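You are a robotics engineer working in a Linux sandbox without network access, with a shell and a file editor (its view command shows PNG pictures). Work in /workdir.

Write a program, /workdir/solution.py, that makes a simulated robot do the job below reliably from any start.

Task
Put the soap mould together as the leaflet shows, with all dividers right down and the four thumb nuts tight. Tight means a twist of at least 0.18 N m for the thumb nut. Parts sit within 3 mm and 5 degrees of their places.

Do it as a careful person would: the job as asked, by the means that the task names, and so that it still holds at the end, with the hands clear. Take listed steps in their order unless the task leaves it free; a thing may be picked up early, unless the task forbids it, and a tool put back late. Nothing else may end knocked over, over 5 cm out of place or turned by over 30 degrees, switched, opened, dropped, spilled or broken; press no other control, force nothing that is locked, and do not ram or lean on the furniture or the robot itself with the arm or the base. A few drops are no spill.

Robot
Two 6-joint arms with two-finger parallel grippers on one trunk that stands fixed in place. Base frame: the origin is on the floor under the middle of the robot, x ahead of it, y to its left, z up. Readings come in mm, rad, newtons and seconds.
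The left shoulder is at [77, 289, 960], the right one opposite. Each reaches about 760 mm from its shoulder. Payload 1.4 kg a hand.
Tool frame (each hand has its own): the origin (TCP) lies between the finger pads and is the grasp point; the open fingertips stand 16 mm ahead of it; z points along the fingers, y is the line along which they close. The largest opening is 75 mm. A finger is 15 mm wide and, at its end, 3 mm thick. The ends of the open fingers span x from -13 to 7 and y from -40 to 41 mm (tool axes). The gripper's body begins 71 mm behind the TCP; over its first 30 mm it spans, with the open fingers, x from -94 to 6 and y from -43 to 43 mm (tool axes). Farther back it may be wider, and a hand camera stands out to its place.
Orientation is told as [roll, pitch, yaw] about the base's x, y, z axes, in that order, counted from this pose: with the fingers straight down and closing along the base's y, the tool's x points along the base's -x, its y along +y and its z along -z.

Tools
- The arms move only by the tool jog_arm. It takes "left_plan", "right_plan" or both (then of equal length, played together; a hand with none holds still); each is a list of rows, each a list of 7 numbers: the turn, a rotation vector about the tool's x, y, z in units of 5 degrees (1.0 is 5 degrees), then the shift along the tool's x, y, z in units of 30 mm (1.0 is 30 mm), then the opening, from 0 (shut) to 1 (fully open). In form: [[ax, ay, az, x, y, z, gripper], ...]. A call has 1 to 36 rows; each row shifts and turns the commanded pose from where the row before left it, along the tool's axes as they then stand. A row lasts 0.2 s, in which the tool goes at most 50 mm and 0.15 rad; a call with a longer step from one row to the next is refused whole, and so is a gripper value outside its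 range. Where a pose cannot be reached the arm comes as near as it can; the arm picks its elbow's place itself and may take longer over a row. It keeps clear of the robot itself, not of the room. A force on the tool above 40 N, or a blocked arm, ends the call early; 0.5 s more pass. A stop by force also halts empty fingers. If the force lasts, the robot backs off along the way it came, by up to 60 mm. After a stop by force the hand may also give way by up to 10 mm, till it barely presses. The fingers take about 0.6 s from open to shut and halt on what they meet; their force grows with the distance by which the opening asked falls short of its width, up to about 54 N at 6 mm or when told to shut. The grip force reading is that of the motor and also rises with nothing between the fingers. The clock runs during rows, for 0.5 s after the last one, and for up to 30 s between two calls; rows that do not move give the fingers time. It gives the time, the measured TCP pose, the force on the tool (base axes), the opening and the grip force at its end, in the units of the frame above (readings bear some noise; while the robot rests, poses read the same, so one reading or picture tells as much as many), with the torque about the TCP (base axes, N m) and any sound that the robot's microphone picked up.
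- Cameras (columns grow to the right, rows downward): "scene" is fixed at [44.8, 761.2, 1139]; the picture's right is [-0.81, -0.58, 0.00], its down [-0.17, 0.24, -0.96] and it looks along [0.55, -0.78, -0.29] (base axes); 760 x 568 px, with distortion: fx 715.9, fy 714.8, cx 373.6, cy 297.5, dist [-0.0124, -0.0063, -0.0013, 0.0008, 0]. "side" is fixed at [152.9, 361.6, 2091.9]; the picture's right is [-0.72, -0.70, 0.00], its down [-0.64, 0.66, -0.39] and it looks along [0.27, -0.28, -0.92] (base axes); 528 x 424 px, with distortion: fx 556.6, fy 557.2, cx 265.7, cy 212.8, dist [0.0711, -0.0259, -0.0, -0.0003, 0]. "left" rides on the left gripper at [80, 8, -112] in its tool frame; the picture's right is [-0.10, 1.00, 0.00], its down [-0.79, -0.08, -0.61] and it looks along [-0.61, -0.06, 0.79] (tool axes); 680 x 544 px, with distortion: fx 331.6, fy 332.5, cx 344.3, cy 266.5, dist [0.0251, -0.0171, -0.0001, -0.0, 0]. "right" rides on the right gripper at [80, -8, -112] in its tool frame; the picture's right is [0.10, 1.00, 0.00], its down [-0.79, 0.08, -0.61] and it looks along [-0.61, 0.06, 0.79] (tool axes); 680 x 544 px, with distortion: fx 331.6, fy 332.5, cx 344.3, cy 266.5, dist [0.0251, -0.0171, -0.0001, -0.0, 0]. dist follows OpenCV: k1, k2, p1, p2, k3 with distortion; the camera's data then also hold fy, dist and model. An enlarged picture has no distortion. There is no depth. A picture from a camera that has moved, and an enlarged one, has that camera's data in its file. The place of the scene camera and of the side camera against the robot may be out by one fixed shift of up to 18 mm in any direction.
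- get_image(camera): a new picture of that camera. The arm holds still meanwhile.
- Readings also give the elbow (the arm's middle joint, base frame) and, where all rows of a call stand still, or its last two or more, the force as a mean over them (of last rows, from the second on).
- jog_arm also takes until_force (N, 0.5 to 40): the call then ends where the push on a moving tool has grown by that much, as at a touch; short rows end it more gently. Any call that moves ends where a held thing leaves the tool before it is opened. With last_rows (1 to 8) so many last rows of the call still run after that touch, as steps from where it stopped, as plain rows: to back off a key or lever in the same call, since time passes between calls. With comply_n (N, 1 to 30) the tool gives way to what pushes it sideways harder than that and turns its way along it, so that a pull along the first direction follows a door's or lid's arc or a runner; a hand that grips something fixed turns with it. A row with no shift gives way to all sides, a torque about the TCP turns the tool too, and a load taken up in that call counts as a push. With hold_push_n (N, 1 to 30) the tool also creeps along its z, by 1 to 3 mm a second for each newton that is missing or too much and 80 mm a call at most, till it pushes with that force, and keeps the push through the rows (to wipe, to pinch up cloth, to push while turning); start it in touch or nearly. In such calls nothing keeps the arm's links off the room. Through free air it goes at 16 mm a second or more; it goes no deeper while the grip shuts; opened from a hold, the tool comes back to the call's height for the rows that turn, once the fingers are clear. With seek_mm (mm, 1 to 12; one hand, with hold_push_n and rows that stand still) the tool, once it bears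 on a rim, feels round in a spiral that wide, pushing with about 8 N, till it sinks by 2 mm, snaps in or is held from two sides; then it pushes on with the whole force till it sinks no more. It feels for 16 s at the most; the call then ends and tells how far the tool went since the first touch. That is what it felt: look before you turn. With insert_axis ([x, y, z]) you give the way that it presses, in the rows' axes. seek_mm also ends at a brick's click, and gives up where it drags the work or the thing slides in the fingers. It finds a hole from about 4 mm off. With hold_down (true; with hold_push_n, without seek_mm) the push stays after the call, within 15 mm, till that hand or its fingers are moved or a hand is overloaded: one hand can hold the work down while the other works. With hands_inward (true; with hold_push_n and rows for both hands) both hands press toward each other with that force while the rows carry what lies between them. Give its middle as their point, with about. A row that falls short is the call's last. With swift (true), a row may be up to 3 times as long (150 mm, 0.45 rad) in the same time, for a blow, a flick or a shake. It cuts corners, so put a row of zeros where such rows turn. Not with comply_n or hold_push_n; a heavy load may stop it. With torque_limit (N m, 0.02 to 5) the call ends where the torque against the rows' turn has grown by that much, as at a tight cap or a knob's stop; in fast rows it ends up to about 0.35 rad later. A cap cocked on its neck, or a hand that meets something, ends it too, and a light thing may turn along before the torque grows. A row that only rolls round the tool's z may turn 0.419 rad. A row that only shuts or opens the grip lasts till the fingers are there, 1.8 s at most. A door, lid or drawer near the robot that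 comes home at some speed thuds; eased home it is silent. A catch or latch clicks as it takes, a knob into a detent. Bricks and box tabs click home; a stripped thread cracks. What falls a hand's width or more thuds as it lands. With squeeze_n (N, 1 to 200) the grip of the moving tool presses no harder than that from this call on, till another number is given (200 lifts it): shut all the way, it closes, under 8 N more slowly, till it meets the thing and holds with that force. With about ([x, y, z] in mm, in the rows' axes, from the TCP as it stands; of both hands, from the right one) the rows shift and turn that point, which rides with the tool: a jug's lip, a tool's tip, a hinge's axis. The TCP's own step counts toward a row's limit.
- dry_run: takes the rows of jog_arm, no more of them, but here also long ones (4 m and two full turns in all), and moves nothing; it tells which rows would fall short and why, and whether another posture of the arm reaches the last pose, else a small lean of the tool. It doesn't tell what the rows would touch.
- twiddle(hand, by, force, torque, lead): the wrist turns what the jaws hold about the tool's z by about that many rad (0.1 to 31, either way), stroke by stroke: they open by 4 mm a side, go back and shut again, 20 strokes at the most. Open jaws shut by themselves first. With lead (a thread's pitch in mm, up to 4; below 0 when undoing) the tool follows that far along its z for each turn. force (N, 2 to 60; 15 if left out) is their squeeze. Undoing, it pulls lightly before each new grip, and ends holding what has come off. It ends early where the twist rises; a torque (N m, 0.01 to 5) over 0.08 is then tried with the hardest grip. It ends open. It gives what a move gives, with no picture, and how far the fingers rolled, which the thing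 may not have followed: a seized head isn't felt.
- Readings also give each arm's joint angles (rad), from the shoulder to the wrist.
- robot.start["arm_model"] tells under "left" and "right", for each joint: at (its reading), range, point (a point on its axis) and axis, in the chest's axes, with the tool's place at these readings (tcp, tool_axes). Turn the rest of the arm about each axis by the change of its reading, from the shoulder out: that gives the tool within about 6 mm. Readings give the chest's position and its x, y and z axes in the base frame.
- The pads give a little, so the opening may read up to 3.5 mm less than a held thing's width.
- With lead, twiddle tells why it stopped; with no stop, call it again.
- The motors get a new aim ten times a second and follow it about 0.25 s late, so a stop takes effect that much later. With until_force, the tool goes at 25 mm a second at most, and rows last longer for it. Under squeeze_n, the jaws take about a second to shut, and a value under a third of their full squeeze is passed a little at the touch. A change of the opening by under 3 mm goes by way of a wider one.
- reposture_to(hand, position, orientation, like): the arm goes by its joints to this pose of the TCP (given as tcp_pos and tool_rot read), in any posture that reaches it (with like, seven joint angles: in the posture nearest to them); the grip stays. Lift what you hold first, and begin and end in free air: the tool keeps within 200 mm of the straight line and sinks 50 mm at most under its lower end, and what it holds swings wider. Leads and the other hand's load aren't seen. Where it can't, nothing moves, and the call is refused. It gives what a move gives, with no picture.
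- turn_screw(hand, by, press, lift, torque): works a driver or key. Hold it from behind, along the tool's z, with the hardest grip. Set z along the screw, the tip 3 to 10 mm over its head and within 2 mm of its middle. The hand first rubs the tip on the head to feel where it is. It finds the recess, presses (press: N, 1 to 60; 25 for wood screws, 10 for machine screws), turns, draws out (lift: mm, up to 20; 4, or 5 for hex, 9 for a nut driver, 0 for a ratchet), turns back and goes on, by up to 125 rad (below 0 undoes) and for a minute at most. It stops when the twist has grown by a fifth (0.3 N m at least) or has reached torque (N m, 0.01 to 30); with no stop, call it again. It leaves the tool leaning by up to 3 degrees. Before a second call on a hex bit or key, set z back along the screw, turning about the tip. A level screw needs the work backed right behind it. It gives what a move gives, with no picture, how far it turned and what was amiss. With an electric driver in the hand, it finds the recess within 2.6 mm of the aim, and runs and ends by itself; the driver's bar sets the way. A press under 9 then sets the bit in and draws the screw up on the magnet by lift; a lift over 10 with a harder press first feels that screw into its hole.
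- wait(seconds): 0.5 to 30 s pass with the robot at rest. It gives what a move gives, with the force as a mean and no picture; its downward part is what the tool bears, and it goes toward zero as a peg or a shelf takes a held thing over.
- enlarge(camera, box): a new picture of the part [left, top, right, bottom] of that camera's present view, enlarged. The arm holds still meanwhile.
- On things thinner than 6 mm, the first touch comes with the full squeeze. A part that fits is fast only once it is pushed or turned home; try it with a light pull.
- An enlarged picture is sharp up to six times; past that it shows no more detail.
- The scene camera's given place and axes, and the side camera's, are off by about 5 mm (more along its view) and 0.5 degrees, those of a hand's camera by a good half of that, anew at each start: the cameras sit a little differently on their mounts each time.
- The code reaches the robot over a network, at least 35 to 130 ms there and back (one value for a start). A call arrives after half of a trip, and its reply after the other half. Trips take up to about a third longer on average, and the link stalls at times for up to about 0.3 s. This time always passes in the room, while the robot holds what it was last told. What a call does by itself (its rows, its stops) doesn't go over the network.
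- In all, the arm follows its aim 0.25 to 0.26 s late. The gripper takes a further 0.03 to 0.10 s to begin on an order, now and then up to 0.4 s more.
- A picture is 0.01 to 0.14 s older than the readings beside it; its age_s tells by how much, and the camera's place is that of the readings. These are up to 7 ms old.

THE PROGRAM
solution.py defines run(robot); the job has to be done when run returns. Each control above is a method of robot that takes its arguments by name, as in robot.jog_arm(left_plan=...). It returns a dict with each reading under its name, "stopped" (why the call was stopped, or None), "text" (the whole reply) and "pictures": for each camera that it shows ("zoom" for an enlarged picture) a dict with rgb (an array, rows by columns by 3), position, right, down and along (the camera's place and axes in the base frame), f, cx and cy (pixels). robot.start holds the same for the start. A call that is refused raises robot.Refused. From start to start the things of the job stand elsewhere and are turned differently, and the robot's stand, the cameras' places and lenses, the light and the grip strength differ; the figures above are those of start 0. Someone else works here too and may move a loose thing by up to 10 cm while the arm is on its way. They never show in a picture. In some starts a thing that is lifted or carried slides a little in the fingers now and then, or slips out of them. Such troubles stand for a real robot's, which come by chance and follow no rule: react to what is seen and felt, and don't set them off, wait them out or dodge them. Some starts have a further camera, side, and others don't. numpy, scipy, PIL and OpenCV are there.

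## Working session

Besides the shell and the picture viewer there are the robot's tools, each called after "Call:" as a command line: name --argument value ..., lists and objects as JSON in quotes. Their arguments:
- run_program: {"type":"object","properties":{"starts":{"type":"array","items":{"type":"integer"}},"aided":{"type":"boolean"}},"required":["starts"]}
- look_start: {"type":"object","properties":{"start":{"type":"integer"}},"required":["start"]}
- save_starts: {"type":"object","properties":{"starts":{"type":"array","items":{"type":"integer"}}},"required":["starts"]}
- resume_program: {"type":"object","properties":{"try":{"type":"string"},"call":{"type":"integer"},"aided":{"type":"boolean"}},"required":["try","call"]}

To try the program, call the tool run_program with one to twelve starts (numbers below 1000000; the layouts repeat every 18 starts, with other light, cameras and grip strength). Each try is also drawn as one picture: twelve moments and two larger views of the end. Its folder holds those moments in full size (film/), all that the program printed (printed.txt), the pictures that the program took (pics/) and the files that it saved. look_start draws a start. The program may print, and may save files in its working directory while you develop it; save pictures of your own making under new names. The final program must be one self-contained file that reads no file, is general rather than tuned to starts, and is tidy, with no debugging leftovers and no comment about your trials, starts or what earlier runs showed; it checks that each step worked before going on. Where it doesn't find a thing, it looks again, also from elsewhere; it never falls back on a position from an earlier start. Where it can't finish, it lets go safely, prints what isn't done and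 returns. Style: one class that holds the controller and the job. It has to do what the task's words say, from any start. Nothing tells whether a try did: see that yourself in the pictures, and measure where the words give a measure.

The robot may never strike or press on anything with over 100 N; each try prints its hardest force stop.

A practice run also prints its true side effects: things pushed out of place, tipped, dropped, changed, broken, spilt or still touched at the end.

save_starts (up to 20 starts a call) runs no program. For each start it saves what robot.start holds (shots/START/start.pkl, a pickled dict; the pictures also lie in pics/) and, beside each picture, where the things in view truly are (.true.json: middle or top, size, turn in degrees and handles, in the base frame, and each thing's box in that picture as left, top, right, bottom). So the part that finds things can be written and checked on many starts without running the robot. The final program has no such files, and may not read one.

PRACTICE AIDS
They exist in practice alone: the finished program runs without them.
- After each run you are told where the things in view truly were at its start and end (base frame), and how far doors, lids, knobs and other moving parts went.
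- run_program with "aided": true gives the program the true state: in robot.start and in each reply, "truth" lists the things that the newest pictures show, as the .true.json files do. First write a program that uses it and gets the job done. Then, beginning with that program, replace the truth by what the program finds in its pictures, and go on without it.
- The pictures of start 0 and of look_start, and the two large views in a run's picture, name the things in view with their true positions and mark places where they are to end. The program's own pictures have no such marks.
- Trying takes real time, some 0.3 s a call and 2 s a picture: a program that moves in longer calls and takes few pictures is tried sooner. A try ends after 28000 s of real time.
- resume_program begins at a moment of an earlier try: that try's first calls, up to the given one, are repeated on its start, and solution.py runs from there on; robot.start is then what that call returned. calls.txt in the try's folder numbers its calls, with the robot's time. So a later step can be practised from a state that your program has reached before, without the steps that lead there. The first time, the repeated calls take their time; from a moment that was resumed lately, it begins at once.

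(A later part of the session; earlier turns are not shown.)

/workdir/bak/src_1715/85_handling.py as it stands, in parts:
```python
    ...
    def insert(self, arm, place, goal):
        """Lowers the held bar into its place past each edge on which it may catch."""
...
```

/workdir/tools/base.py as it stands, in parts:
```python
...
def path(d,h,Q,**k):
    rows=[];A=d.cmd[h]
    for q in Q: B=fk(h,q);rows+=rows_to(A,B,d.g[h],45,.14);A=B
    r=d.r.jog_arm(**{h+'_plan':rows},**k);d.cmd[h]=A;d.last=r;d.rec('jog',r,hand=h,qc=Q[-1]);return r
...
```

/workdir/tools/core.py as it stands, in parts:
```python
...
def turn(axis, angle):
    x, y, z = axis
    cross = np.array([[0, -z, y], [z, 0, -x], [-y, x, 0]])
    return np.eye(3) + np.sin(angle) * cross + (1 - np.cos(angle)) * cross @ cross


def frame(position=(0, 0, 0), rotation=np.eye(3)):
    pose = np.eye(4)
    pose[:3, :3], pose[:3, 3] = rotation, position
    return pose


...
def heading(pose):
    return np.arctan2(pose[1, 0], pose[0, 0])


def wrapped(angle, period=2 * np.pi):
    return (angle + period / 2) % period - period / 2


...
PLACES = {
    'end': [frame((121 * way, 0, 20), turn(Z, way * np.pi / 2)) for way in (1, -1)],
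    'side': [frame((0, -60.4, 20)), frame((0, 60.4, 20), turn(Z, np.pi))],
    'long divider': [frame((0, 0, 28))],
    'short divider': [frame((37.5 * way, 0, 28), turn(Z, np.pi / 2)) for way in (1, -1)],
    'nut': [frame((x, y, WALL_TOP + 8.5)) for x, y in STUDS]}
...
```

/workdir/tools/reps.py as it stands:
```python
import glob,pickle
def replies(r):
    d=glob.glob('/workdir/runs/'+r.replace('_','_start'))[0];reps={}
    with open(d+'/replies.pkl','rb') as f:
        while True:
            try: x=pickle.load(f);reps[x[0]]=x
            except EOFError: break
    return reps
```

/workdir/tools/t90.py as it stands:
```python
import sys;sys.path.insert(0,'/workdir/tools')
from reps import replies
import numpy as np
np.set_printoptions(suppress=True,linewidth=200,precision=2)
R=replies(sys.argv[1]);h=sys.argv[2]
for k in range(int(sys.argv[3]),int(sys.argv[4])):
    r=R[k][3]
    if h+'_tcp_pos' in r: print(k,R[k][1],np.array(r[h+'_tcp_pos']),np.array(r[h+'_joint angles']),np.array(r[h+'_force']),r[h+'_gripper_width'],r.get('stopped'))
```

Call:
run_program --starts '[96,97,98,99,100,101,102,103,104,105,106,107]'

```text
start 96: the program ran to its end; ended at 1741 s after 519 calls; force stops 0; side effects: none; picture: runs/031_start96/film.png
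truly, at the start (base frame, mm): mould base middle [485.0, 70.0, 779.0], turned -91.0 degrees; mould end middle [631.0, -260.0, 764.0], turned -132.0 degrees; mould side middle [618.0, 424.0, 765.0], turned -63.0 degrees; short divider middle [357.0, 311.0, 774.0], turned -91.0 degrees; mould end middle [491.0, -225.0, 766.0], turned -91.0 degrees; mould side middle [498.0, 365.0, 766.0], turned -91.0 degrees; short divider middle [352.0, -169.0, 774.0], turned -91.0 degrees; long divider middle [438.0, 365.0, 774.0], turned -91.0 degrees; thumb nut middle [422.0, -135.0, 755.0], turned -91.0 degrees; thumb nut middle [395.0, -249.0, 755.0], turned 93.0 degrees; thumb nut middle [443.0, -269.0, 755.0], turned 100.0 degrees; thumb nut middle [529.0, -435.0, 748.0], turned 175.0 degrees; mould kit board middle [455.0, 70.0, 752.0], turned -91.0 degrees; soap mould leaflet middle [712.0, 70.0, 873.0], turned -90.0 degrees
truly, at the end (base frame, mm): mould base middle [416.0, 47.0, 779.0], turned -91.0 degrees; mould end middle [417.0, 169.0, 782.0], turned -1.0 degrees; mould side middle [355.0, 47.0, 782.0], turned 90.0 degrees; short divider middle [415.0, 9.0, 790.0], turned -1.0 degrees; mould end middle [414.0, -74.0, 782.0], turned 179.0 degrees; mould side middle [476.0, 46.0, 782.0], turned -90.0 degrees; short divider middle [416.0, 84.0, 790.0], turned -1.0 degrees; long divider middle [415.0, 46.0, 790.0], turned -90.0 degrees; thumb nut middle [500.0, 167.0, 811.0], turned -129.0 degrees; thumb nut middle [496.0, -75.0, 811.0], turned 97.0 degrees; thumb nut middle [336.0, 170.0, 811.0], turned 139.0 degrees; thumb nut middle [332.0, -72.0, 811.0], turned -166.0 degrees
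The mould is assembled and its nuts are tight.

start 97: the program ran to its end; ended at 1834 s after 589 calls; force stops 0; side effects: none; picture: runs/031_start97/film.png
truly, at the start (base frame, mm): mould base middle [531.0, -61.0, 779.0], turned -89.0 degrees; mould end middle [608.0, -391.0, 766.0], turned 80.0 degrees; mould side middle [619.0, 310.0, 766.0], turned -103.0 degrees; short divider middle [397.0, 177.0, 774.0], turned -89.0 degrees; mould end middle [545.0, -356.0, 766.0], turned -89.0 degrees; mould side middle [536.0, 234.0, 766.0], turned -89.0 degrees; short divider middle [404.0, -303.0, 774.0], turned -89.0 degrees; long divider middle [476.0, 233.0, 774.0], turned -89.0 degrees; thumb nut middle [483.0, -293.0, 755.0], turned -170.0 degrees; thumb nut middle [503.0, -340.0, 755.0], turned 162.0 degrees; thumb nut middle [499.0, -399.0, 755.0], turned 37.0 degrees; thumb nut middle [429.0, -434.0, 755.0], turned 140.0 degrees; mould kit board middle [501.0, -61.0, 752.0], turned -89.0 degrees
truly, at the end (base frame, mm): mould base middle [430.0, -39.0, 779.0], turned -86.0 degrees; mould end middle [421.0, 83.0, 782.0], turned 4.0 degrees; mould side middle [369.0, -44.0, 782.0], turned 94.0 degrees; short divider middle [426.0, -3.0, 790.0], turned 4.0 degrees; mould end middle [438.0, -160.0, 782.0], turned -176.0 degrees; mould side middle [490.0, -36.0, 782.0], turned -86.0 degrees; short divider middle [432.0, -78.0, 790.0], turned 4.0 degrees; long divider middle [430.0, -40.0, 790.0], turned -86.0 degrees; thumb nut middle [521.0, -154.0, 811.0], turned -179.0 degrees; thumb nut middle [357.0, -165.0, 811.0], turned 168.0 degrees; thumb nut middle [503.0, 88.0, 811.0], turned -11.0 degrees; thumb nut middle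 [340.0, 76.0, 811.0], turned 170.0 degrees
Setback: the side is not where it was
Setback: the side lies otherwise than it seemed to
Setback: the side lies otherwise than it seemed to
Setback: the side lies otherwise than it seemed to
Setback: the nut is not where it was
The mould is assembled and its nuts are tight.

start 98: the program ran to its end; ended at 1823 s after 575 calls; force stops 0; side effects: none; picture: runs/031_start98/film.png
truly, at the start (base frame, mm): mould base middle [502.0, 104.0, 779.0], turned 170.0 degrees; mould end middle [530.0, -408.0, 760.0], turned 158.0 degrees; mould side middle [715.0, 411.0, 764.0], turned -139.0 degrees; short divider middle [406.0, 318.0, 774.0], turned -90.0 degrees; mould end middle [531.0, -234.0, 766.0], turned 95.0 degrees; mould side middle [546.0, 373.0, 766.0], turned -90.0 degrees; short divider middle [406.0, -162.0, 774.0], turned -90.0 degrees; long divider middle [486.0, 373.0, 774.0], turned -90.0 degrees; thumb nut middle [543.0, -101.0, 755.0], turned -156.0 degrees; thumb nut middle [476.0, -187.0, 755.0], turned -90.0 degrees; thumb nut middle [484.0, -263.0, 755.0], turned -166.0 degrees; thumb nut middle [476.0, -307.0, 755.0], turned -90.0 degrees; mould kit board middle [506.0, 78.0, 752.0], turned -90.0 degrees
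truly, at the end (base frame, mm): mould base middle [430.0, 65.0, 779.0], turned 94.0 degrees; mould end middle [421.0, 187.0, 782.0], turned -176.0 degrees; mould side middle [371.0, 60.0, 782.0], turned 94.0 degrees; short divider middle [434.0, 27.0, 790.0], turned 4.0 degrees; mould end middle [440.0, -56.0, 782.0], turned -176.0 degrees; mould side middle [491.0, 69.0, 782.0], turned -86.0 degrees; short divider middle [429.0, 101.0, 790.0], turned 4.0 degrees; long divider middle [431.0, 64.0, 790.0], turned 94.0 degrees; thumb nut middle [339.0, 180.0, 811.0], turned -117.0 degrees; thumb nut middle [503.0, 192.0, 811.0], turned -147.0 degrees; thumb nut middle [357.0, -61.0, 811.0], turned -153.0 degrees; thumb nut middle [521.0, -49.0, 811.0], turned -84.0 degrees
Setback: the nut is not where it was
The mould is assembled and its nuts are tight.

start 99: the program ran to its end; ended at 1703 s after 547 calls; force stops 0; side effects: none; picture: runs/031_start99/film.png
truly, at the start (base frame, mm): mould base middle [493.0, 77.0, 779.0], turned -90.0 degrees; mould end middle [652.0, -196.0, 764.0], turned -24.0 degrees; mould side middle [587.0, 387.0, 766.0], turned 158.0 degrees; short divider middle [363.0, 317.0, 774.0], turned -90.0 degrees; mould end middle [504.0, -218.0, 766.0], turned -90.0 degrees; mould side middle [302.0, 291.0, 760.0], turned -83.0 degrees; short divider middle [363.0, -163.0, 774.0], turned -90.0 degrees; long divider middle [443.0, 372.0, 774.0], turned -90.0 degrees; thumb nut middle [396.0, -128.0, 755.0], turned -179.0 degrees; thumb nut middle [455.0, -222.0, 755.0], turned 92.0 degrees; thumb nut middle [423.0, -274.0, 755.0], turned -96.0 degrees; thumb nut middle [431.0, -350.0, 755.0], turned 9.0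 degrees; mould kit board middle [463.0, 77.0, 752.0], turned -90.0 degrees; soap mould leaflet middle [722.0, 98.0, 873.0], turned -90.0 degrees
truly, at the end (base frame, mm): mould base middle [402.0, 48.0, 779.0], turned -89.0 degrees; mould end middle [402.0, 170.0, 782.0], turned 0.0 degrees; mould side middle [341.0, 49.0, 782.0], turned 90.0 degrees; short divider middle [402.0, 86.0, 790.0], turned 0.0 degrees; mould end middle [403.0, -73.0, 782.0], turned -179.0 degrees; mould side middle [463.0, 50.0, 782.0], turned -90.0 degrees; short divider middle [402.0, 12.0, 790.0], turned -180.0 degrees; long divider middle [402.0, 49.0, 790.0], turned 90.0 degrees; thumb nut middle [483.0, 170.0, 811.0], turned 124.0 degrees; thumb nut middle [486.0, -72.0, 811.0], turned 94.0 degrees; thumb nut middle [319.0, 168.0, 811.0], turned -63.0 degrees; thumb nut middle [322.0, -74.0, 811.0], turned 24.0 degrees
Setback: the side lies otherwise than it seemed to
Setback: the side lies otherwise than it seemed to
The mould is assembled and its nuts are tight.

start 100: the program ran to its end; ended at 1682 s after 523 calls; force stops 0; side effects: none; picture: runs/031_start100/film.png
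truly, at the start (base frame, mm): mould base middle [440.0, 83.0, 779.0], turned -91.0 degrees; mould end middle [436.0, -374.0, 763.0], turned -5.0 degrees; mould side middle [545.0, 375.0, 766.0], turned -89.0 degrees; short divider middle [346.0, 317.0, 774.0], turned -89.0 degrees; mould end middle [554.0, -229.0, 766.0], turned -141.0 degrees; mould side middle [485.0, 374.0, 766.0], turned -89.0 degrees; short divider middle [353.0, -163.0, 774.0], turned -89.0 degrees; long divider middle [425.0, 373.0, 774.0], turned -89.0 degrees; thumb nut middle [387.0, -120.0, 755.0], turned 165.0 degrees; thumb nut middle [414.0, -194.0, 755.0], turned 165.0 degrees; thumb nut middle [424.0, -247.0, 755.0], turned -89.0 degrees; thumb nut middle [381.0, -267.0, 755.0], turned 139.0 degrees; mould kit board middle [449.0, 79.0, 752.0], turned -89.0 degrees; soap mould leaflet middle [717.0, 78.0, 873.0], turned -90.0 degrees
truly, at the end (base frame, mm): mould base middle [408.0, 59.0, 779.0], turned -90.0 degrees; mould end middle [409.0, 181.0, 782.0], turned 0.0 degrees; mould side middle [347.0, 58.0, 782.0], turned 90.0 degrees; short divider middle [409.0, 96.0, 790.0], turned 0.0 degrees; mould end middle [407.0, -63.0, 782.0], turned 180.0 degrees; mould side middle [469.0, 57.0, 782.0], turned -90.0 degrees; short divider middle [409.0, 20.0, 790.0], turned 180.0 degrees; long divider middle [409.0, 58.0, 790.0], turned 89.0 degrees; thumb nut middle [491.0, 179.0, 811.0], turned -177.0 degrees; thumb nut middle [327.0, 180.0, 811.0], turned -162.0 degrees; thumb nut middle [489.0, -63.0, 811.0], turned -86.0 degrees; thumb nut middle [325.0, -62.0, 811.0], turned 158.0 degrees
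The mould is assembled and its nuts are tight.

start 101: the program ran to its end; ended at 2007 s after 659 calls; force stops 0; side effects: none; picture: runs/031_start101/film.png
truly, at the start (base frame, mm): mould base middle [507.0, -30.0, 779.0], turned 0.0 degrees; mould end middle [658.0, -348.0, 765.0], turned -66.0 degrees; mould side middle [459.0, 296.0, 766.0], turned 93.0 degrees; short divider middle [413.0, 237.0, 774.0], turned -91.0 degrees; mould end middle [552.0, -363.0, 766.0], turned 97.0 degrees; mould side middle [682.0, 322.0, 764.0], turned 63.0 degrees; short divider middle [407.0, -243.0, 774.0], turned -91.0 degrees; long divider middle [493.0, 291.0, 774.0], turned -91.0 degrees; thumb nut middle [455.0, -187.0, 755.0], turned -51.0 degrees; thumb nut middle [465.0, -296.0, 755.0], turned -136.0 degrees; thumb nut middle [440.0, -373.0, 755.0], turned -70.0 degrees; thumb nut middle [491.0, -463.0, 748.0], turned -175.0 degrees; mould kit board middle [510.0, -4.0, 752.0], turned -91.0 degrees
truly, at the end (base frame, mm): mould base middle [435.0, 27.0, 779.0], turned -84.0 degrees; mould end middle [421.0, 148.0, 782.0], turned 6.0 degrees; mould side middle [374.0, 19.0, 782.0], turned 96.0 degrees; short divider middle [430.0, 62.0, 790.0], turned 6.0 degrees; mould end middle [447.0, -94.0, 782.0], turned -174.0 degrees; mould side middle [495.0, 32.0, 782.0], turned -84.0 degrees; short divider middle [438.0, -12.0, 790.0], turned -174.0 degrees; long divider middle [434.0, 25.0, 790.0], turned -84.0 degrees; thumb nut middle [503.0, 156.0, 811.0], turned -94.0 degrees; thumb nut middle [366.0, -103.0, 811.0], turned -160.0 degrees; thumb nut middle [340.0, 138.0, 811.0], turned -41.0 degrees; thumb nut middle [529.0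, -85.0, 811.0], turned -174.0 degrees
Setback: the nut is not where it was
Setback: the nut cannot be reached
Setback: the nut is not where it was
Setback: the nut cannot be reached
The mould is assembled and its nuts are tight.

start 102: the program ran to its end; ended at 1995 s after 703 calls; force stops 0; side effects: none; picture: runs/031_start102/film.png
truly, at the start (base frame, mm): mould base middle [444.0, -31.0, 779.0], turned 178.0 degrees; mould end middle [593.0, -381.0, 766.0], turned 80.0 degrees; mould side middle [685.0, 331.0, 763.0], turned -139.0 degrees; short divider middle [356.0, 218.0, 774.0], turned -90.0 degrees; mould end middle [351.0, -459.0, 766.0], turned -124.0 degrees; mould side middle [496.0, 273.0, 766.0], turned -90.0 degrees; short divider middle [356.0, -262.0, 774.0], turned -90.0 degrees; long divider middle [436.0, 273.0, 774.0], turned -90.0 degrees; thumb nut middle [445.0, -208.0, 755.0], turned -14.0 degrees; thumb nut middle [426.0, -287.0, 755.0], turned -90.0 degrees; thumb nut middle [466.0, -358.0, 755.0], turned 171.0 degrees; thumb nut middle [509.0, -474.0, 752.0], turned 1.0 degrees; mould kit board middle [456.0, -22.0, 752.0], turned -90.0 degrees; soap mould leaflet middle [720.0, -2.0, 873.0], turned -92.0 degrees
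truly, at the end (base frame, mm): mould base middle [404.0, -16.0, 779.0], turned -93.0 degrees; mould end middle [411.0, 106.0, 782.0], turned -3.0 degrees; mould side middle [344.0, -12.0, 782.0], turned 87.0 degrees; short divider middle [406.0, 23.0, 790.0], turned -3.0 degrees; mould end middle [398.0, -137.0, 782.0], turned 177.0 degrees; mould side middle [465.0, -18.0, 782.0], turned -93.0 degrees; short divider middle [403.0, -52.0, 790.0], turned -3.0 degrees; long divider middle [404.0, -15.0, 790.0], turned 87.0 degrees; thumb nut middle [480.0, -141.0, 811.0], turned -19.0 degrees; thumb nut middle [492.0, 101.0, 811.0], turned -129.0 degrees; thumb nut middle [328.0, 109.0, 811.0], turned -158.0 degrees; thumb nut middle [317.0, -133.0, 811.0], turned 111.0 degrees
Setback: the nut is not where it was
Setback: the nut is not where it was
The mould is assembled and its nuts are tight.

start 103: the program ran to its end; ended at 2046 s after 692 calls; force stops 0; side effects: none; picture: runs/031_start103/film.png
truly, at the start (base frame, mm): mould base middle [584.0, 6.0, 779.0], turned -89.0 degrees; mould end middle [704.0, -343.0, 766.0], turned -54.0 degrees; mould side middle [504.0, 305.0, 766.0], turned -88.0 degrees; short divider middle [449.0, 243.0, 774.0], turned -89.0 degrees; mould end middle [423.0, -222.0, 766.0], turned 86.0 degrees; mould side middle [588.0, 301.0, 766.0], turned -89.0 degrees; short divider middle [459.0, -237.0, 774.0], turned -89.0 degrees; long divider middle [528.0, 300.0, 774.0], turned -89.0 degrees; thumb nut middle [495.0, -218.0, 755.0], turned -121.0 degrees; thumb nut middle [553.0, -263.0, 755.0], turned 128.0 degrees; thumb nut middle [506.0, -371.0, 755.0], turned -163.0 degrees; thumb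 nut middle [602.0, -416.0, 755.0], turned 178.0 degrees; mould kit board middle [554.0, 5.0, 752.0], turned -89.0 degrees
truly, at the end (base frame, mm): mould base middle [462.0, 28.0, 779.0], turned -89.0 degrees; mould end middle [460.0, 149.0, 782.0], turned 1.0 degrees; mould side middle [522.0, 29.0, 782.0], turned -89.0 degrees; short divider middle [461.0, 65.0, 790.0], turned 1.0 degrees; mould end middle [463.0, -94.0, 782.0], turned -180.0 degrees; mould side middle [401.0, 27.0, 782.0], turned 91.0 degrees; short divider middle [462.0, -10.0, 790.0], turned -179.0 degrees; long divider middle [461.0, 28.0, 790.0], turned -89.0 degrees; thumb nut middle [382.0, -95.0, 811.0], turned -112.0 degrees; thumb nut middle [542.0, 150.0, 811.0], turned 87.0 degrees; thumb nut middle [378.0, 147.0, 811.0], turned -130.0 degrees; thumb nut middle [546.0, -92.0, 811.0], turned 174.0 degrees
Setback: the side lies otherwise than it seemed to
Setback: there is no free way for the left arm
Setback: the side lies otherwise than it seemed to
Setback: the nut is not where it was
The mould is assembled and its nuts are tight.

start 104: the program ran to its end; ended at 2069 s after 813 calls; force stops 0; side effects: none; picture: runs/031_start104/film.png
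truly, at the start (base frame, mm): mould base middle [487.0, 91.0, 779.0], turned -90.0 degrees; mould end middle [639.0, -238.0, 764.0], turned 129.0 degrees; mould side middle [556.0, 386.0, 766.0], turned -90.0 degrees; short divider middle [356.0, 330.0, 774.0], turned -90.0 degrees; mould end middle [498.0, -204.0, 766.0], turned -90.0 degrees; mould side middle [496.0, 386.0, 766.0], turned -90.0 degrees; short divider middle [358.0, -149.0, 774.0], turned -90.0 degrees; long divider middle [436.0, 386.0, 774.0], turned -90.0 degrees; thumb nut middle [427.0, -89.0, 755.0], turned -9.0 degrees; thumb nut middle [389.0, -190.0, 755.0], turned 8.0 degrees; thumb nut middle [444.0, -229.0, 755.0], turned 35.0 degrees; thumb nut middle [453.0, -347.0, 751.0], turned -21.0 degrees; mould kit board middle [457.0, 91.0, 752.0], turned -90.0 degrees
truly, at the end (base frame, mm): mould base middle [409.0, 84.0, 779.0], turned -91.0 degrees; mould end middle [411.0, 206.0, 782.0], turned 179.0 degrees; mould side middle [349.0, 84.0, 782.0], turned 89.0 degrees; short divider middle [411.0, 121.0, 790.0], turned -1.0 degrees; mould end middle [407.0, -37.0, 782.0], turned 179.0 degrees; mould side middle [470.0, 83.0, 782.0], turned -91.0 degrees; short divider middle [409.0, 46.0, 790.0], turned 180.0 degrees; long divider middle [410.0, 83.0, 790.0], turned -91.0 degrees; thumb nut middle [494.0, 203.0, 811.0], turned 8.0 degrees; thumb nut middle [330.0, 207.0, 811.0], turned 3.0 degrees; thumb nut middle [488.0, -39.0, 811.0], turned 38.0 degrees; thumb nut middle [324.0, -35.0, 811.0], turned -4.0 degrees
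Setback: the side does not go in
The mould is assembled and its nuts are tight.

start 105: the program ran to its end; ended at 1930 s after 623 calls; force stops 1, the hardest at 40 N; side effects: none; picture: runs/031_start105/film.png
truly, at the start (base frame, mm): mould base middle [574.0, 87.0, 779.0], turned -90.0 degrees; mould end middle [629.0, -308.0, 766.0], turned 93.0 degrees; mould side middle [708.0, 438.0, 760.0], turned -88.0 degrees; short divider middle [444.0, 326.0, 774.0], turned -90.0 degrees; mould end middle [476.0, -361.0, 765.0], turned -89.0 degrees; mould side middle [584.0, 382.0, 766.0], turned -90.0 degrees; short divider middle [444.0, -154.0, 774.0], turned -90.0 degrees; long divider middle [524.0, 381.0, 774.0], turned -90.0 degrees; thumb nut middle [514.0, -119.0, 755.0], turned -90.0 degrees; thumb nut middle [533.0, -177.0, 755.0], turned -109.0 degrees; thumb nut middle [514.0, -239.0, 755.0], turned -90.0 degrees; thumb nut middle [521.0, -362.0, 752.0], turned -5.0 degrees; mould kit board middle [544.0, 86.0, 752.0], turned -90.0 degrees
truly, at the end (base frame, mm): mould base middle [457.0, 64.0, 779.0], turned -91.0 degrees; mould end middle [455.0, -58.0, 782.0], turned 179.0 degrees; mould side middle [397.0, 65.0, 782.0], turned 89.0 degrees; short divider middle [458.0, 101.0, 790.0], turned -1.0 degrees; mould end middle [459.0, 186.0, 782.0], turned -1.0 degrees; mould side middle [518.0, 62.0, 782.0], turned -91.0 degrees; short divider middle [456.0, 25.0, 790.0], turned 179.0 degrees; long divider middle [457.0, 63.0, 790.0], turned -91.0 degrees; thumb nut middle [540.0, 184.0, 811.0], turned -148.0 degrees; thumb nut middle [376.0, 186.0, 811.0], turned -77.0 degrees; thumb nut middle [537.0, -58.0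, 811.0], turned -86.0 degrees; thumb nut middle [373.0, -56.0, 811.0], turned 20.0 degrees
Setback: stopped in row 11 (right hand): the force on the tool passed its limit at 40 N (the readings are from after the stop); the commanded pose is now the measured one
Setback: the nut is not where it was
Setback: the nut cannot be reached
The mould is assembled and its nuts are tight.

start 106: the program ran to its end; ended at 1769 s after 587 calls; force stops 0; side effects: none; picture: runs/031_start106/film.png
truly, at the start (base frame, mm): mould base middle [486.0, 78.0, 779.0], turned -90.0 degrees; mould end middle [477.0, -393.0, 764.0], turned -30.0 degrees; mould side middle [650.0, 408.0, 764.0], turned -46.0 degrees; short divider middle [356.0, 318.0, 774.0], turned -90.0 degrees; mould end middle [637.0, -190.0, 764.0], turned 160.0 degrees; mould side middle [496.0, 373.0, 766.0], turned -90.0 degrees; short divider middle [356.0, -162.0, 774.0], turned -90.0 degrees; long divider middle [436.0, 373.0, 774.0], turned -90.0 degrees; thumb nut middle [387.0, -128.0, 755.0], turned 103.0 degrees; thumb nut middle [426.0, -187.0, 755.0], turned -90.0 degrees; thumb nut middle [426.0, -247.0, 755.0], turned -90.0 degrees; thumb nut middle [407.0, -286.0, 755.0], turned -1.0 degrees; mould kit board middle [456.0, 78.0, 752.0], turned -90.0 degrees; soap mould leaflet middle [725.0, 86.0, 873.0], turned -91.0 degrees
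truly, at the end (base frame, mm): mould base middle [415.0, 61.0, 779.0], turned -91.0 degrees; mould end middle [418.0, 183.0, 782.0], turned -1.0 degrees; mould side middle [356.0, 61.0, 782.0], turned 89.0 degrees; short divider middle [417.0, 97.0, 790.0], turned -1.0 degrees; mould end middle [414.0, -61.0, 782.0], turned 179.0 degrees; mould side middle [477.0, 59.0, 782.0], turned -91.0 degrees; short divider middle [416.0, 23.0, 790.0], turned 179.0 degrees; long divider middle [416.0, 60.0, 790.0], turned 89.0 degrees; thumb nut middle [500.0, 180.0, 811.0], turned 125.0 degrees; thumb nut middle [336.0, 184.0, 811.0], turned -53.0 degrees; thumb nut middle [331.0, -58.0, 811.0], turned -73.0 degrees; thumb nut middle [495.0, -62.0, 811.0], turned 4.0 degrees
The mould is assembled and its nuts are tight.

start 107: the program ran to its end; ended at 1980 s after 667 calls; force stops 0; side effects: none; picture: runs/031_start107/film.png
truly, at the start (base frame, mm): mould base middle [536.0, 78.0, 779.0], turned -90.0 degrees; mould end middle [626.0, -310.0, 766.0], turned 100.0 degrees; mould side middle [350.0, 322.0, 760.0], turned -91.0 degrees; short divider middle [406.0, 318.0, 774.0], turned -90.0 degrees; mould end middle [546.0, -217.0, 766.0], turned -90.0 degrees; mould side middle [647.0, 433.0, 766.0], turned -140.0 degrees; short divider middle [406.0, -162.0, 774.0], turned -90.0 degrees; long divider middle [486.0, 373.0, 774.0], turned -90.0 degrees; thumb nut middle [451.0, -92.0, 755.0], turned -149.0 degrees; thumb nut middle [460.0, -163.0, 755.0], turned -134.0 degrees; thumb nut middle [433.0, -261.0, 755.0], turned 129.0 degrees; thumb nut middle [507.0, -341.0, 755.0], turned -106.0 degrees; mould kit board middle [506.0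, 78.0, 752.0], turned -90.0 degrees
truly, at the end (base frame, mm): mould base middle [436.0, 52.0, 779.0], turned -92.0 degrees; mould end middle [442.0, 174.0, 782.0], turned 178.0 degrees; mould side middle [497.0, 48.0, 782.0], turned -92.0 degrees; short divider middle [439.0, 88.0, 790.0], turned -3.0 degrees; mould end middle [432.0, -70.0, 782.0], turned 178.0 degrees; mould side middle [377.0, 53.0, 782.0], turned 88.0 degrees; short divider middle [435.0, 13.0, 790.0], turned 177.0 degrees; long divider middle [437.0, 51.0, 790.0], turned 88.0 degrees; thumb nut middle [350.0, -66.0, 811.0], turned -98.0 degrees; thumb nut middle [359.0, 176.0, 811.0], turned -101.0 degrees; thumb nut middle [523.0, 170.0, 811.0], turned 51.0 degrees; thumb nut middle [513.0, -72.0, 811.0], turned -103.0 degrees
Setback: the nut cannot be reached
The mould is assembled and its nuts are tight.
```

```bash
cd /workdir && cmp solution.py bak/final_b.py && ls runs/031_start105 | head; cat > /tmp/ends.txt <<'EOF'
96 416 47 -91|e 417 169 782 -1|s 355 47 782 90|d 415 9 790 -1|e 414 -74 782 179|s 476 46 782 -90|d 416 84 790 -1|l 415 46 790 -90|n 500 167 811|n 496 -75 811|n 336 170 811|n 332 -72 811
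97 430 -39 -86|e 421 83 782 4|s 369 -44 782 94|d 426 -3 790 4|e 438 -160 782 -176|s 490 -36 782 -86|d 432 -78 790 4|l 430 -40 790 -86|n 521 -154 811|n 357 -165 811|n 503 88 811|n 340 76 811
98 430 65 94|e 421 187 782 -176|s 371 60 782 94|d 434 27 790 4|e 440 -56 782 -176|s 491 69 782 -86|d 429 101 790 4|l 431 64 790 94|n 339 180 811|n 503 192 811|n 357 -61 811|n 521 -49 811
99 402 48 -89|e 402 170 782 0|s 341 49 782 90|d 402 86 790 0|e 403 -73 782 -179|s 463 50 782 -90|d 402 12 790 -180|l 402 49 790 90|n 483 170 811|n 486 -72 811|n 319 168 811|n 322 -74 811
100 408 59 -90|e 409 181 782 0|s 347 58 782 90|d 409 96 790 0|e 407 -63 782 180|s 469 57 782 -90|d 409 20 790 180|l 409 58 790 89|n 491 179 811|n 327 180 811|n 489 -63 811|n 325 -62 811
101 435 27 -84|e 421 148 782 6|s 374 19 782 96|d 430 62 790 6|e 447 -94 782 -174|s 495 32 782 -84|d 438 -12 790 -174|l 434 25 790 -84|n 503 156 811|n 366 -103 811|n 340 138 811|n 529 -85 811
102 404 -16 -93|e 411 106 782 -3|s 344 -12 782 87|d 406 23 790 -3|e 398 -137 782 177|s 465 -18 782 -93|d 403 -52 790 -3|l 404 -15 790 87|n 480 -141 811|n 492 101 811|n 328 109 811|n 317 -133 811
103 462 28 -89|e 460 149 782 1|s 522 29 782 -89|d 461 65 790 1|e 463 -94 782 -180|s 401 27 782 91|d 462 -10 790 -179|l 461 28 790 -89|n 382 -95 811|n 542 150 811|n 378 147 811|n 546 -92 811
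104 409 84 -91|e 411 206 782 179|s 349 84 782 89|d 411 121 790 -1|e 407 -37 782 179|s 470 83 782 -91|d 409 46 790 180|l 410 83 790 -91|n 494 203 811|n 330 207 811|n 488 -39 811|n 324 -35 811
105 457 64 -91|e 455 -58 782 179|s 397 65 782 89|d 458 101 790 -1|e 459 186 782 -1|s 518 62 782 -91|d 456 25 790 179|l 457 63 790 -91|n 540 184 811|n 376 186 811|n 537 -58 811|n 373 -56 811
106 415 61 -91|e 418 183 782 -1|s 356 61 782 89|d 417 97 790 -1|e 414 -61 782 179|s 477 59 782 -91|d 416 23 790 179|l 416 60 790 89|n 500 180 811|n 336 184 811|n 331 -58 811|n 495 -62 811
107 436 52 -92|e 442 174 782 178|s 497 48 782 -92|d 439 88 790 -3|e 432 -70 782 178|s 377 53 782 88|d 435 13 790 177|l 437 51 790 88|n 350 -66 811|n 359 176 811|n 523 170 811|n 513 -72 811
EOF
python3 - <<'EOF'
import sys;sys.path.insert(0,'/workdir/tools')
from core import *
K=dict(e='end',s='side',d='short divider',l='long divider',n='nut')
for l in open('/tmp/ends.txt'):
    h,*ps=l.split('|');s,x,y,t=map(float,h.split());ps=[p.split() for p in ps]
    B=frame((x,y,762),turn(Z,np.radians(t)));worst=(0,'');ang=0;used=set()
    for p in ps:
        c=np.array(p[1:4],float);d=[np.linalg.norm((B@q)[:3,3]-c) for q in PLACES[K[p[0]]]];i=int(np.argmin(d));used.add((p[0],i))
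        worst=max(worst,(round(d[i],1),p[0]))
        if p[0]!='n': ang=max(ang,abs(np.degrees(wrapped(heading(B@PLACES[K[p[0]]][i])-np.radians(float(p[4])),np.pi))))
    print(int(s),'places filled',len(used),'worst mm',worst,'worst deg',round(ang,1))
EOF
```

```text
calls.txt
film
film.png
pics
printed.txt
solution.py
96 places filled 11 worst mm (np.float64(1.5), 'e') worst deg 1.0
97 places filled 11 worst mm (np.float64(2.0), 'd') worst deg 0.0
98 places filled 11 worst mm (np.float64(2.1), 'd') worst deg 0
99 places filled 11 worst mm (np.float64(2.3), 'e') worst deg 1.0
100 places filled 11 worst mm (np.float64(2.1), 's') worst deg 1.0
101 places filled 11 worst mm (np.float64(2.5), 'd') worst deg 0.0
102 places filled 11 worst mm (np.float64(1.7), 'd') worst deg 0
103 places filled 11 worst mm (np.float64(1.5), 'e') worst deg 1.0
104 places filled 11 worst mm (np.float64(1.4), 'l') worst deg 1.0
105 places filled 11 worst mm (np.float64(1.5), 'd') worst deg 0
106 places filled 11 worst mm (np.float64(2.0), 'd') worst deg 0
107 places filled 11 worst mm (np.float64(2.2), 'd') worst deg 1.0
```

View /workdir/runs/031_start105/film.png

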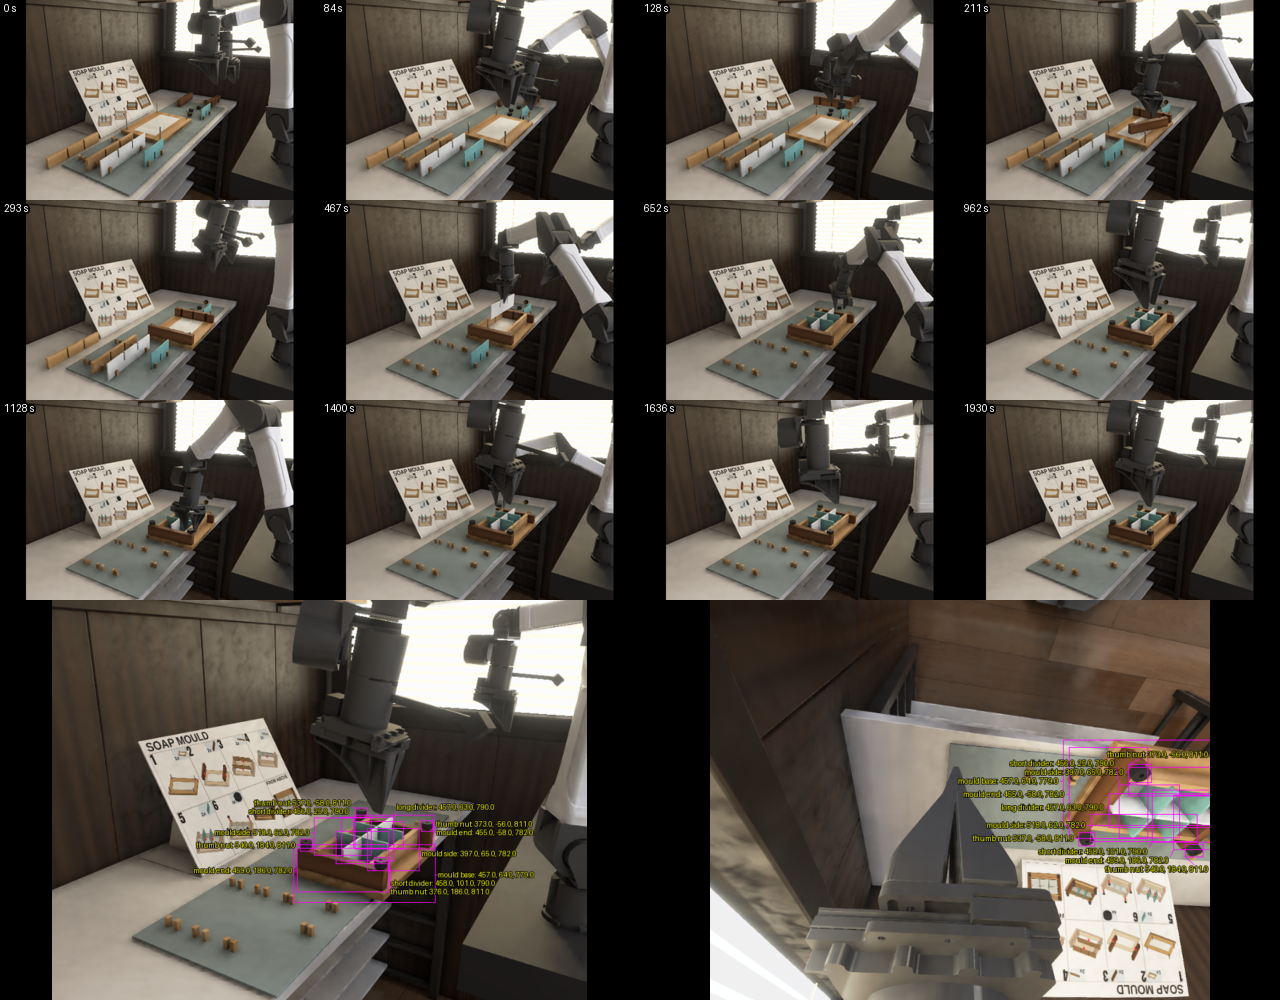

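```bash
cd /workdir && cat runs/031_start105/printed.txt | cut -c1-200; grep -n "reposture" runs/031_start105/calls.txt | head -20; grep -v "s jog_arm$\|s enlarge$\|s reposture_to$\|s wait$" runs/031_start105/calls.txt | head; cat tools/mont.py
```

```text
Setback: stopped in row 11 (right hand): the force on the tool passed its limit at 40 N (the readings are from after the stop); the commanded pose is now the measured one
Setback: the nut is not where it was
Setback: the nut cannot be reached
The mould is assembled and its nuts are tight.
31:31 94.7 s reposture_to
32:32 95.5 s reposture_to
331:331 869.5 s reposture_to
342:342 922.9 s reposture_to
343:343 923.7 s reposture_to
420:420 1237.4 s reposture_to
421:421 1238.3 s reposture_to
504:504 1553.3 s reposture_to
505:505 1554.1 s reposture_to
603:603 1893.8 s reposture_to
604:604 1894.7 s reposture_to
import sys,cv2,os,numpy as np
out,cols,sc=sys.argv[1],int(sys.argv[2]),float(sys.argv[3]);fs=[f for f in sys.argv[4:] if os.path.exists(f)]
ims=[cv2.imread(f) for f in fs]
ims=[cv2.resize(i,None,fx=sc,fy=sc,interpolation=cv2.INTER_AREA if sc<1 else cv2.INTER_CUBIC) for i in ims]
h,w=max(i.shape[0] for i in ims),max(i.shape[1] for i in ims);cols=min(cols,len(ims))
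M=np.zeros((h*-(-len(ims)//cols),w*cols,3),np.uint8)
for k,(i,f) in enumerate(zip(ims,fs)):
    cv2.putText(i,f[-26:],(3,13),0,.45,(0,255,255),1);y,x=k//cols*h,k%cols*w;M[y:y+i.shape[0],x:x+i.shape[1]]=i
cv2.imwrite(out,M)
```

```bash
cd /workdir && sed -n 14,40p runs/031_start105/calls.txt | tr '\n' ';'; echo; ls runs/031_start105/film | tr '\n' ' '; echo; ls runs/031_start105/pics | grep png | sed -n 5,22p | tr '\n' ' '; python3 - <<'EOF'
import cv2,numpy as np
T=[]
for s in range(96,108):
    im=cv2.imread('/workdir/runs/031_start%d/film.png'%s)
    import glob
    f=sorted(glob.glob('/workdir/runs/031_start%d/film/*'%s))
    t=im[400:600,986:1254];t=cv2.resize(t,None,fx=1.5,fy=1.5,interpolation=cv2.INTER_CUBIC).copy()
    cv2.putText(t,str(s),(4,18),0,.6,(0,255,255),2);T.append(t)
cv2.imwrite('/workdir/v/ends.jpg',np.vstack([np.hstack(T[i:i+4]) for i in (0,4,8)]))
EOF
```

```text
14 53.1 s enlarge;15 58.9 s jog_arm;16 59.0 s enlarge;17 61.7 s jog_arm;18 64.2 s jog_arm;19 67.3 s jog_arm;20 71.2 s jog_arm;21 72.6 s jog_arm;22 73.6 s jog_arm;23 75.7 s jog_arm;24 77.9 s jog_arm;25 78.0 s enlarge;26 78.5 s enlarge;27 84.5 s jog_arm;28 90.6 s jog_arm;29 90.7 s enlarge;30 93.9 s jog_arm;31 94.7 s reposture_to;32 95.5 s reposture_to;33 98.3 s jog_arm;34 101.9 s jog_arm;35 102.0 s enlarge;36 104.7 s jog_arm;37 107.3 s jog_arm;38 108.4 s jog_arm;39 110.4 s jog_arm;40 115.7 s jog_arm;
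00_0s.png 01_84s.png 02_128s.png 03_211s.png 04_293s.png 05_467s.png 06_652s.png 07_962s.png 08_1128s.png 09_1400s.png 10_1636s.png 11_1930s.png 
002_zoom.png 003_zoom.png 006_zoom.png 007_zoom.png 010_zoom.png 011_zoom.png 013_zoom.png 014_zoom.png 017_zoom.png 020_zoom.png 032_zoom.png 033_zoom.png 038_zoom.png 045_zoom.png 055_zoom.png 056_zoom.png 061_zoom.png 062_zoom.png 
```

View /workdir/v/ends.jpg

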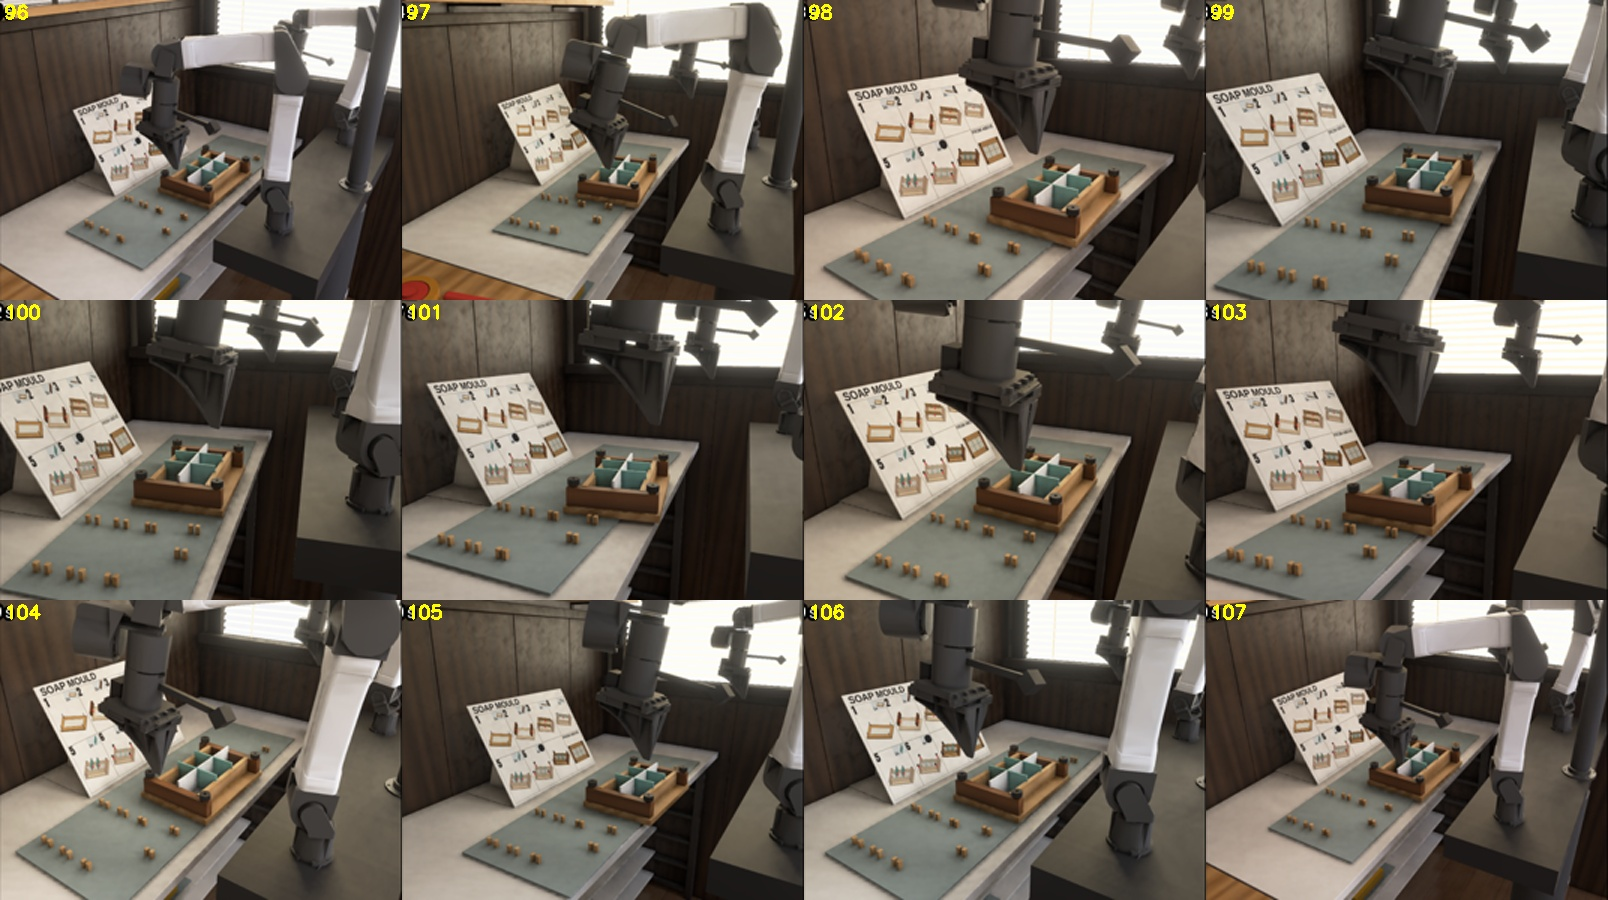

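```bash
cd /workdir && python3 tools/mont.py v/m.jpg 2 0.8 runs/031_start105/pics/038_zoom.png runs/031_start105/pics/045_zoom.png; python3 tools/t90.py 029_87 right 26 38; awk '$1>=26 && $1<=38' runs/029_start87/log.txt | cut -c1-150; grep -n "force on the tool" runs/028_start74/log.txt | cut -c1-120
```

```text
27 jog_arm [378.5 -35.7 858.1] [0.68 0.5  0.   1.68 0.65 1.59 0.15] [ 0.1  0.3 -4.7] 26.5 None
28 jog_arm [ 623.4 -294.7  843.7] [-0.01  0.93  0.    1.05  0.81  1.75  1.54] [-12.6  -0.2  -0.8] 43.5 None
30 jog_arm [ 623.7 -304.3  821. ] [-0.03  0.98  0.    1.05  0.78  1.76  1.53] [-13.2  -0.1  -0.2] 43.5 None
31 jog_arm [ 625.  -301.2  844.6] [-0.02  0.94  0.    1.02  0.83  1.76  1.54] [-0.5 -0.2 -3.9] 43.5 None
32 jog_arm [ 625.5 -304.   825.4] [-0.03  0.97  0.    1.06  0.78  1.76  1.53] [0.5 0.2 2.7] 43.5 None
33 jog_arm [ 629.1 -307.1  795.6] [-0.04  1.04  0.    1.03  0.74  1.76  1.52] [-11.7   0.    1. ] 43.5 None
34 jog_arm [ 631.  -306.7  797.2] [-0.03  1.04  0.    1.03  0.74  1.76  1.52] [-4.   0.9  0.3] 21.6 None
35 jog_arm [ 632.2 -306.   833.4] [-0.03  0.99  0.    0.97  0.83  1.76  1.53] [ 1.3  0.2 -6.1] 21.6 None
36 jog_arm [465.3 -39.  886. ] [0.55 0.79 0.   1.08 1.02 1.65 0.57] [-7.6 -4.6 -1.3] 21.6 None
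37 jog_arm [465.5 -38.8 885.9] [0.55 0.79 0.   1.08 1.02 1.65 0.57] [-6.6 -5.8 -0.6] 21.6 None
26 77.0 look right ba 0.93/330
26 saved step
26 77.0 plan end right True 1.2 3.5 [ 0. -0. -7.] -0.20943951023931956
27 83.8   go l 19 [-1  3 -1  0  3  2] [-371 -288   44  170  -45 -269] [ 0.   0.8 -0.6]
28 90.3   go r 23 [-2 -7  9 -2 -3 -3] [-356  265 -313   27   80  703] [-1.4 -0.4  0.9]
29 90.3 look right 
30 93.0   go r 8 [-1  0 -8  0  2  3] [-5 15 -4 -8  3 -4] [ 2.3 -1.2  2.5]
31 94.7   go r 4 [ -2  -7  23 -12  -3  -2] [ 1 -6 -2  6  0  1] [-2.8 -0.4 -2.8]
32 96.9   go r 7 [  4   6 -11   6   0  -5] [ -1  12   7 -19  -2  -3] [0.9 2.2 0.1]
33 99.5   go r 9 [-5 -3  1 -9  0 -6] [ -5  30 -11 -18  -1  -6] [ 2.  -3.3  2.2]
34 100.5 gripped 21.6 [ 3.15 -1.4   0.58  0.01  0.   -0.  ]
35 102.6   go r 6 [-1  3 -8 15 -1 -2] [  0  -8 -20  29   0   0] [-1.7 -0.7 -0.3]
35 102.6 risen 36 34.038626850741935
35 saved step
36 107.9   go r 17 [ -4  -4 -11   4   4   5] [ 220  -17   39   12  -40 -364] [ 3.1 -0.8  4.8]
37 112.6   go l 19 [-1 -2  1 -3 -8 -5] [ 395  173  -45 -316 -231 -116] [-0.  -0.9  1.4]
319:192 412.0 SETBACK stopped in row 34 (right hand): the force on the tool passed its limit at 40 N (the readings are f
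```

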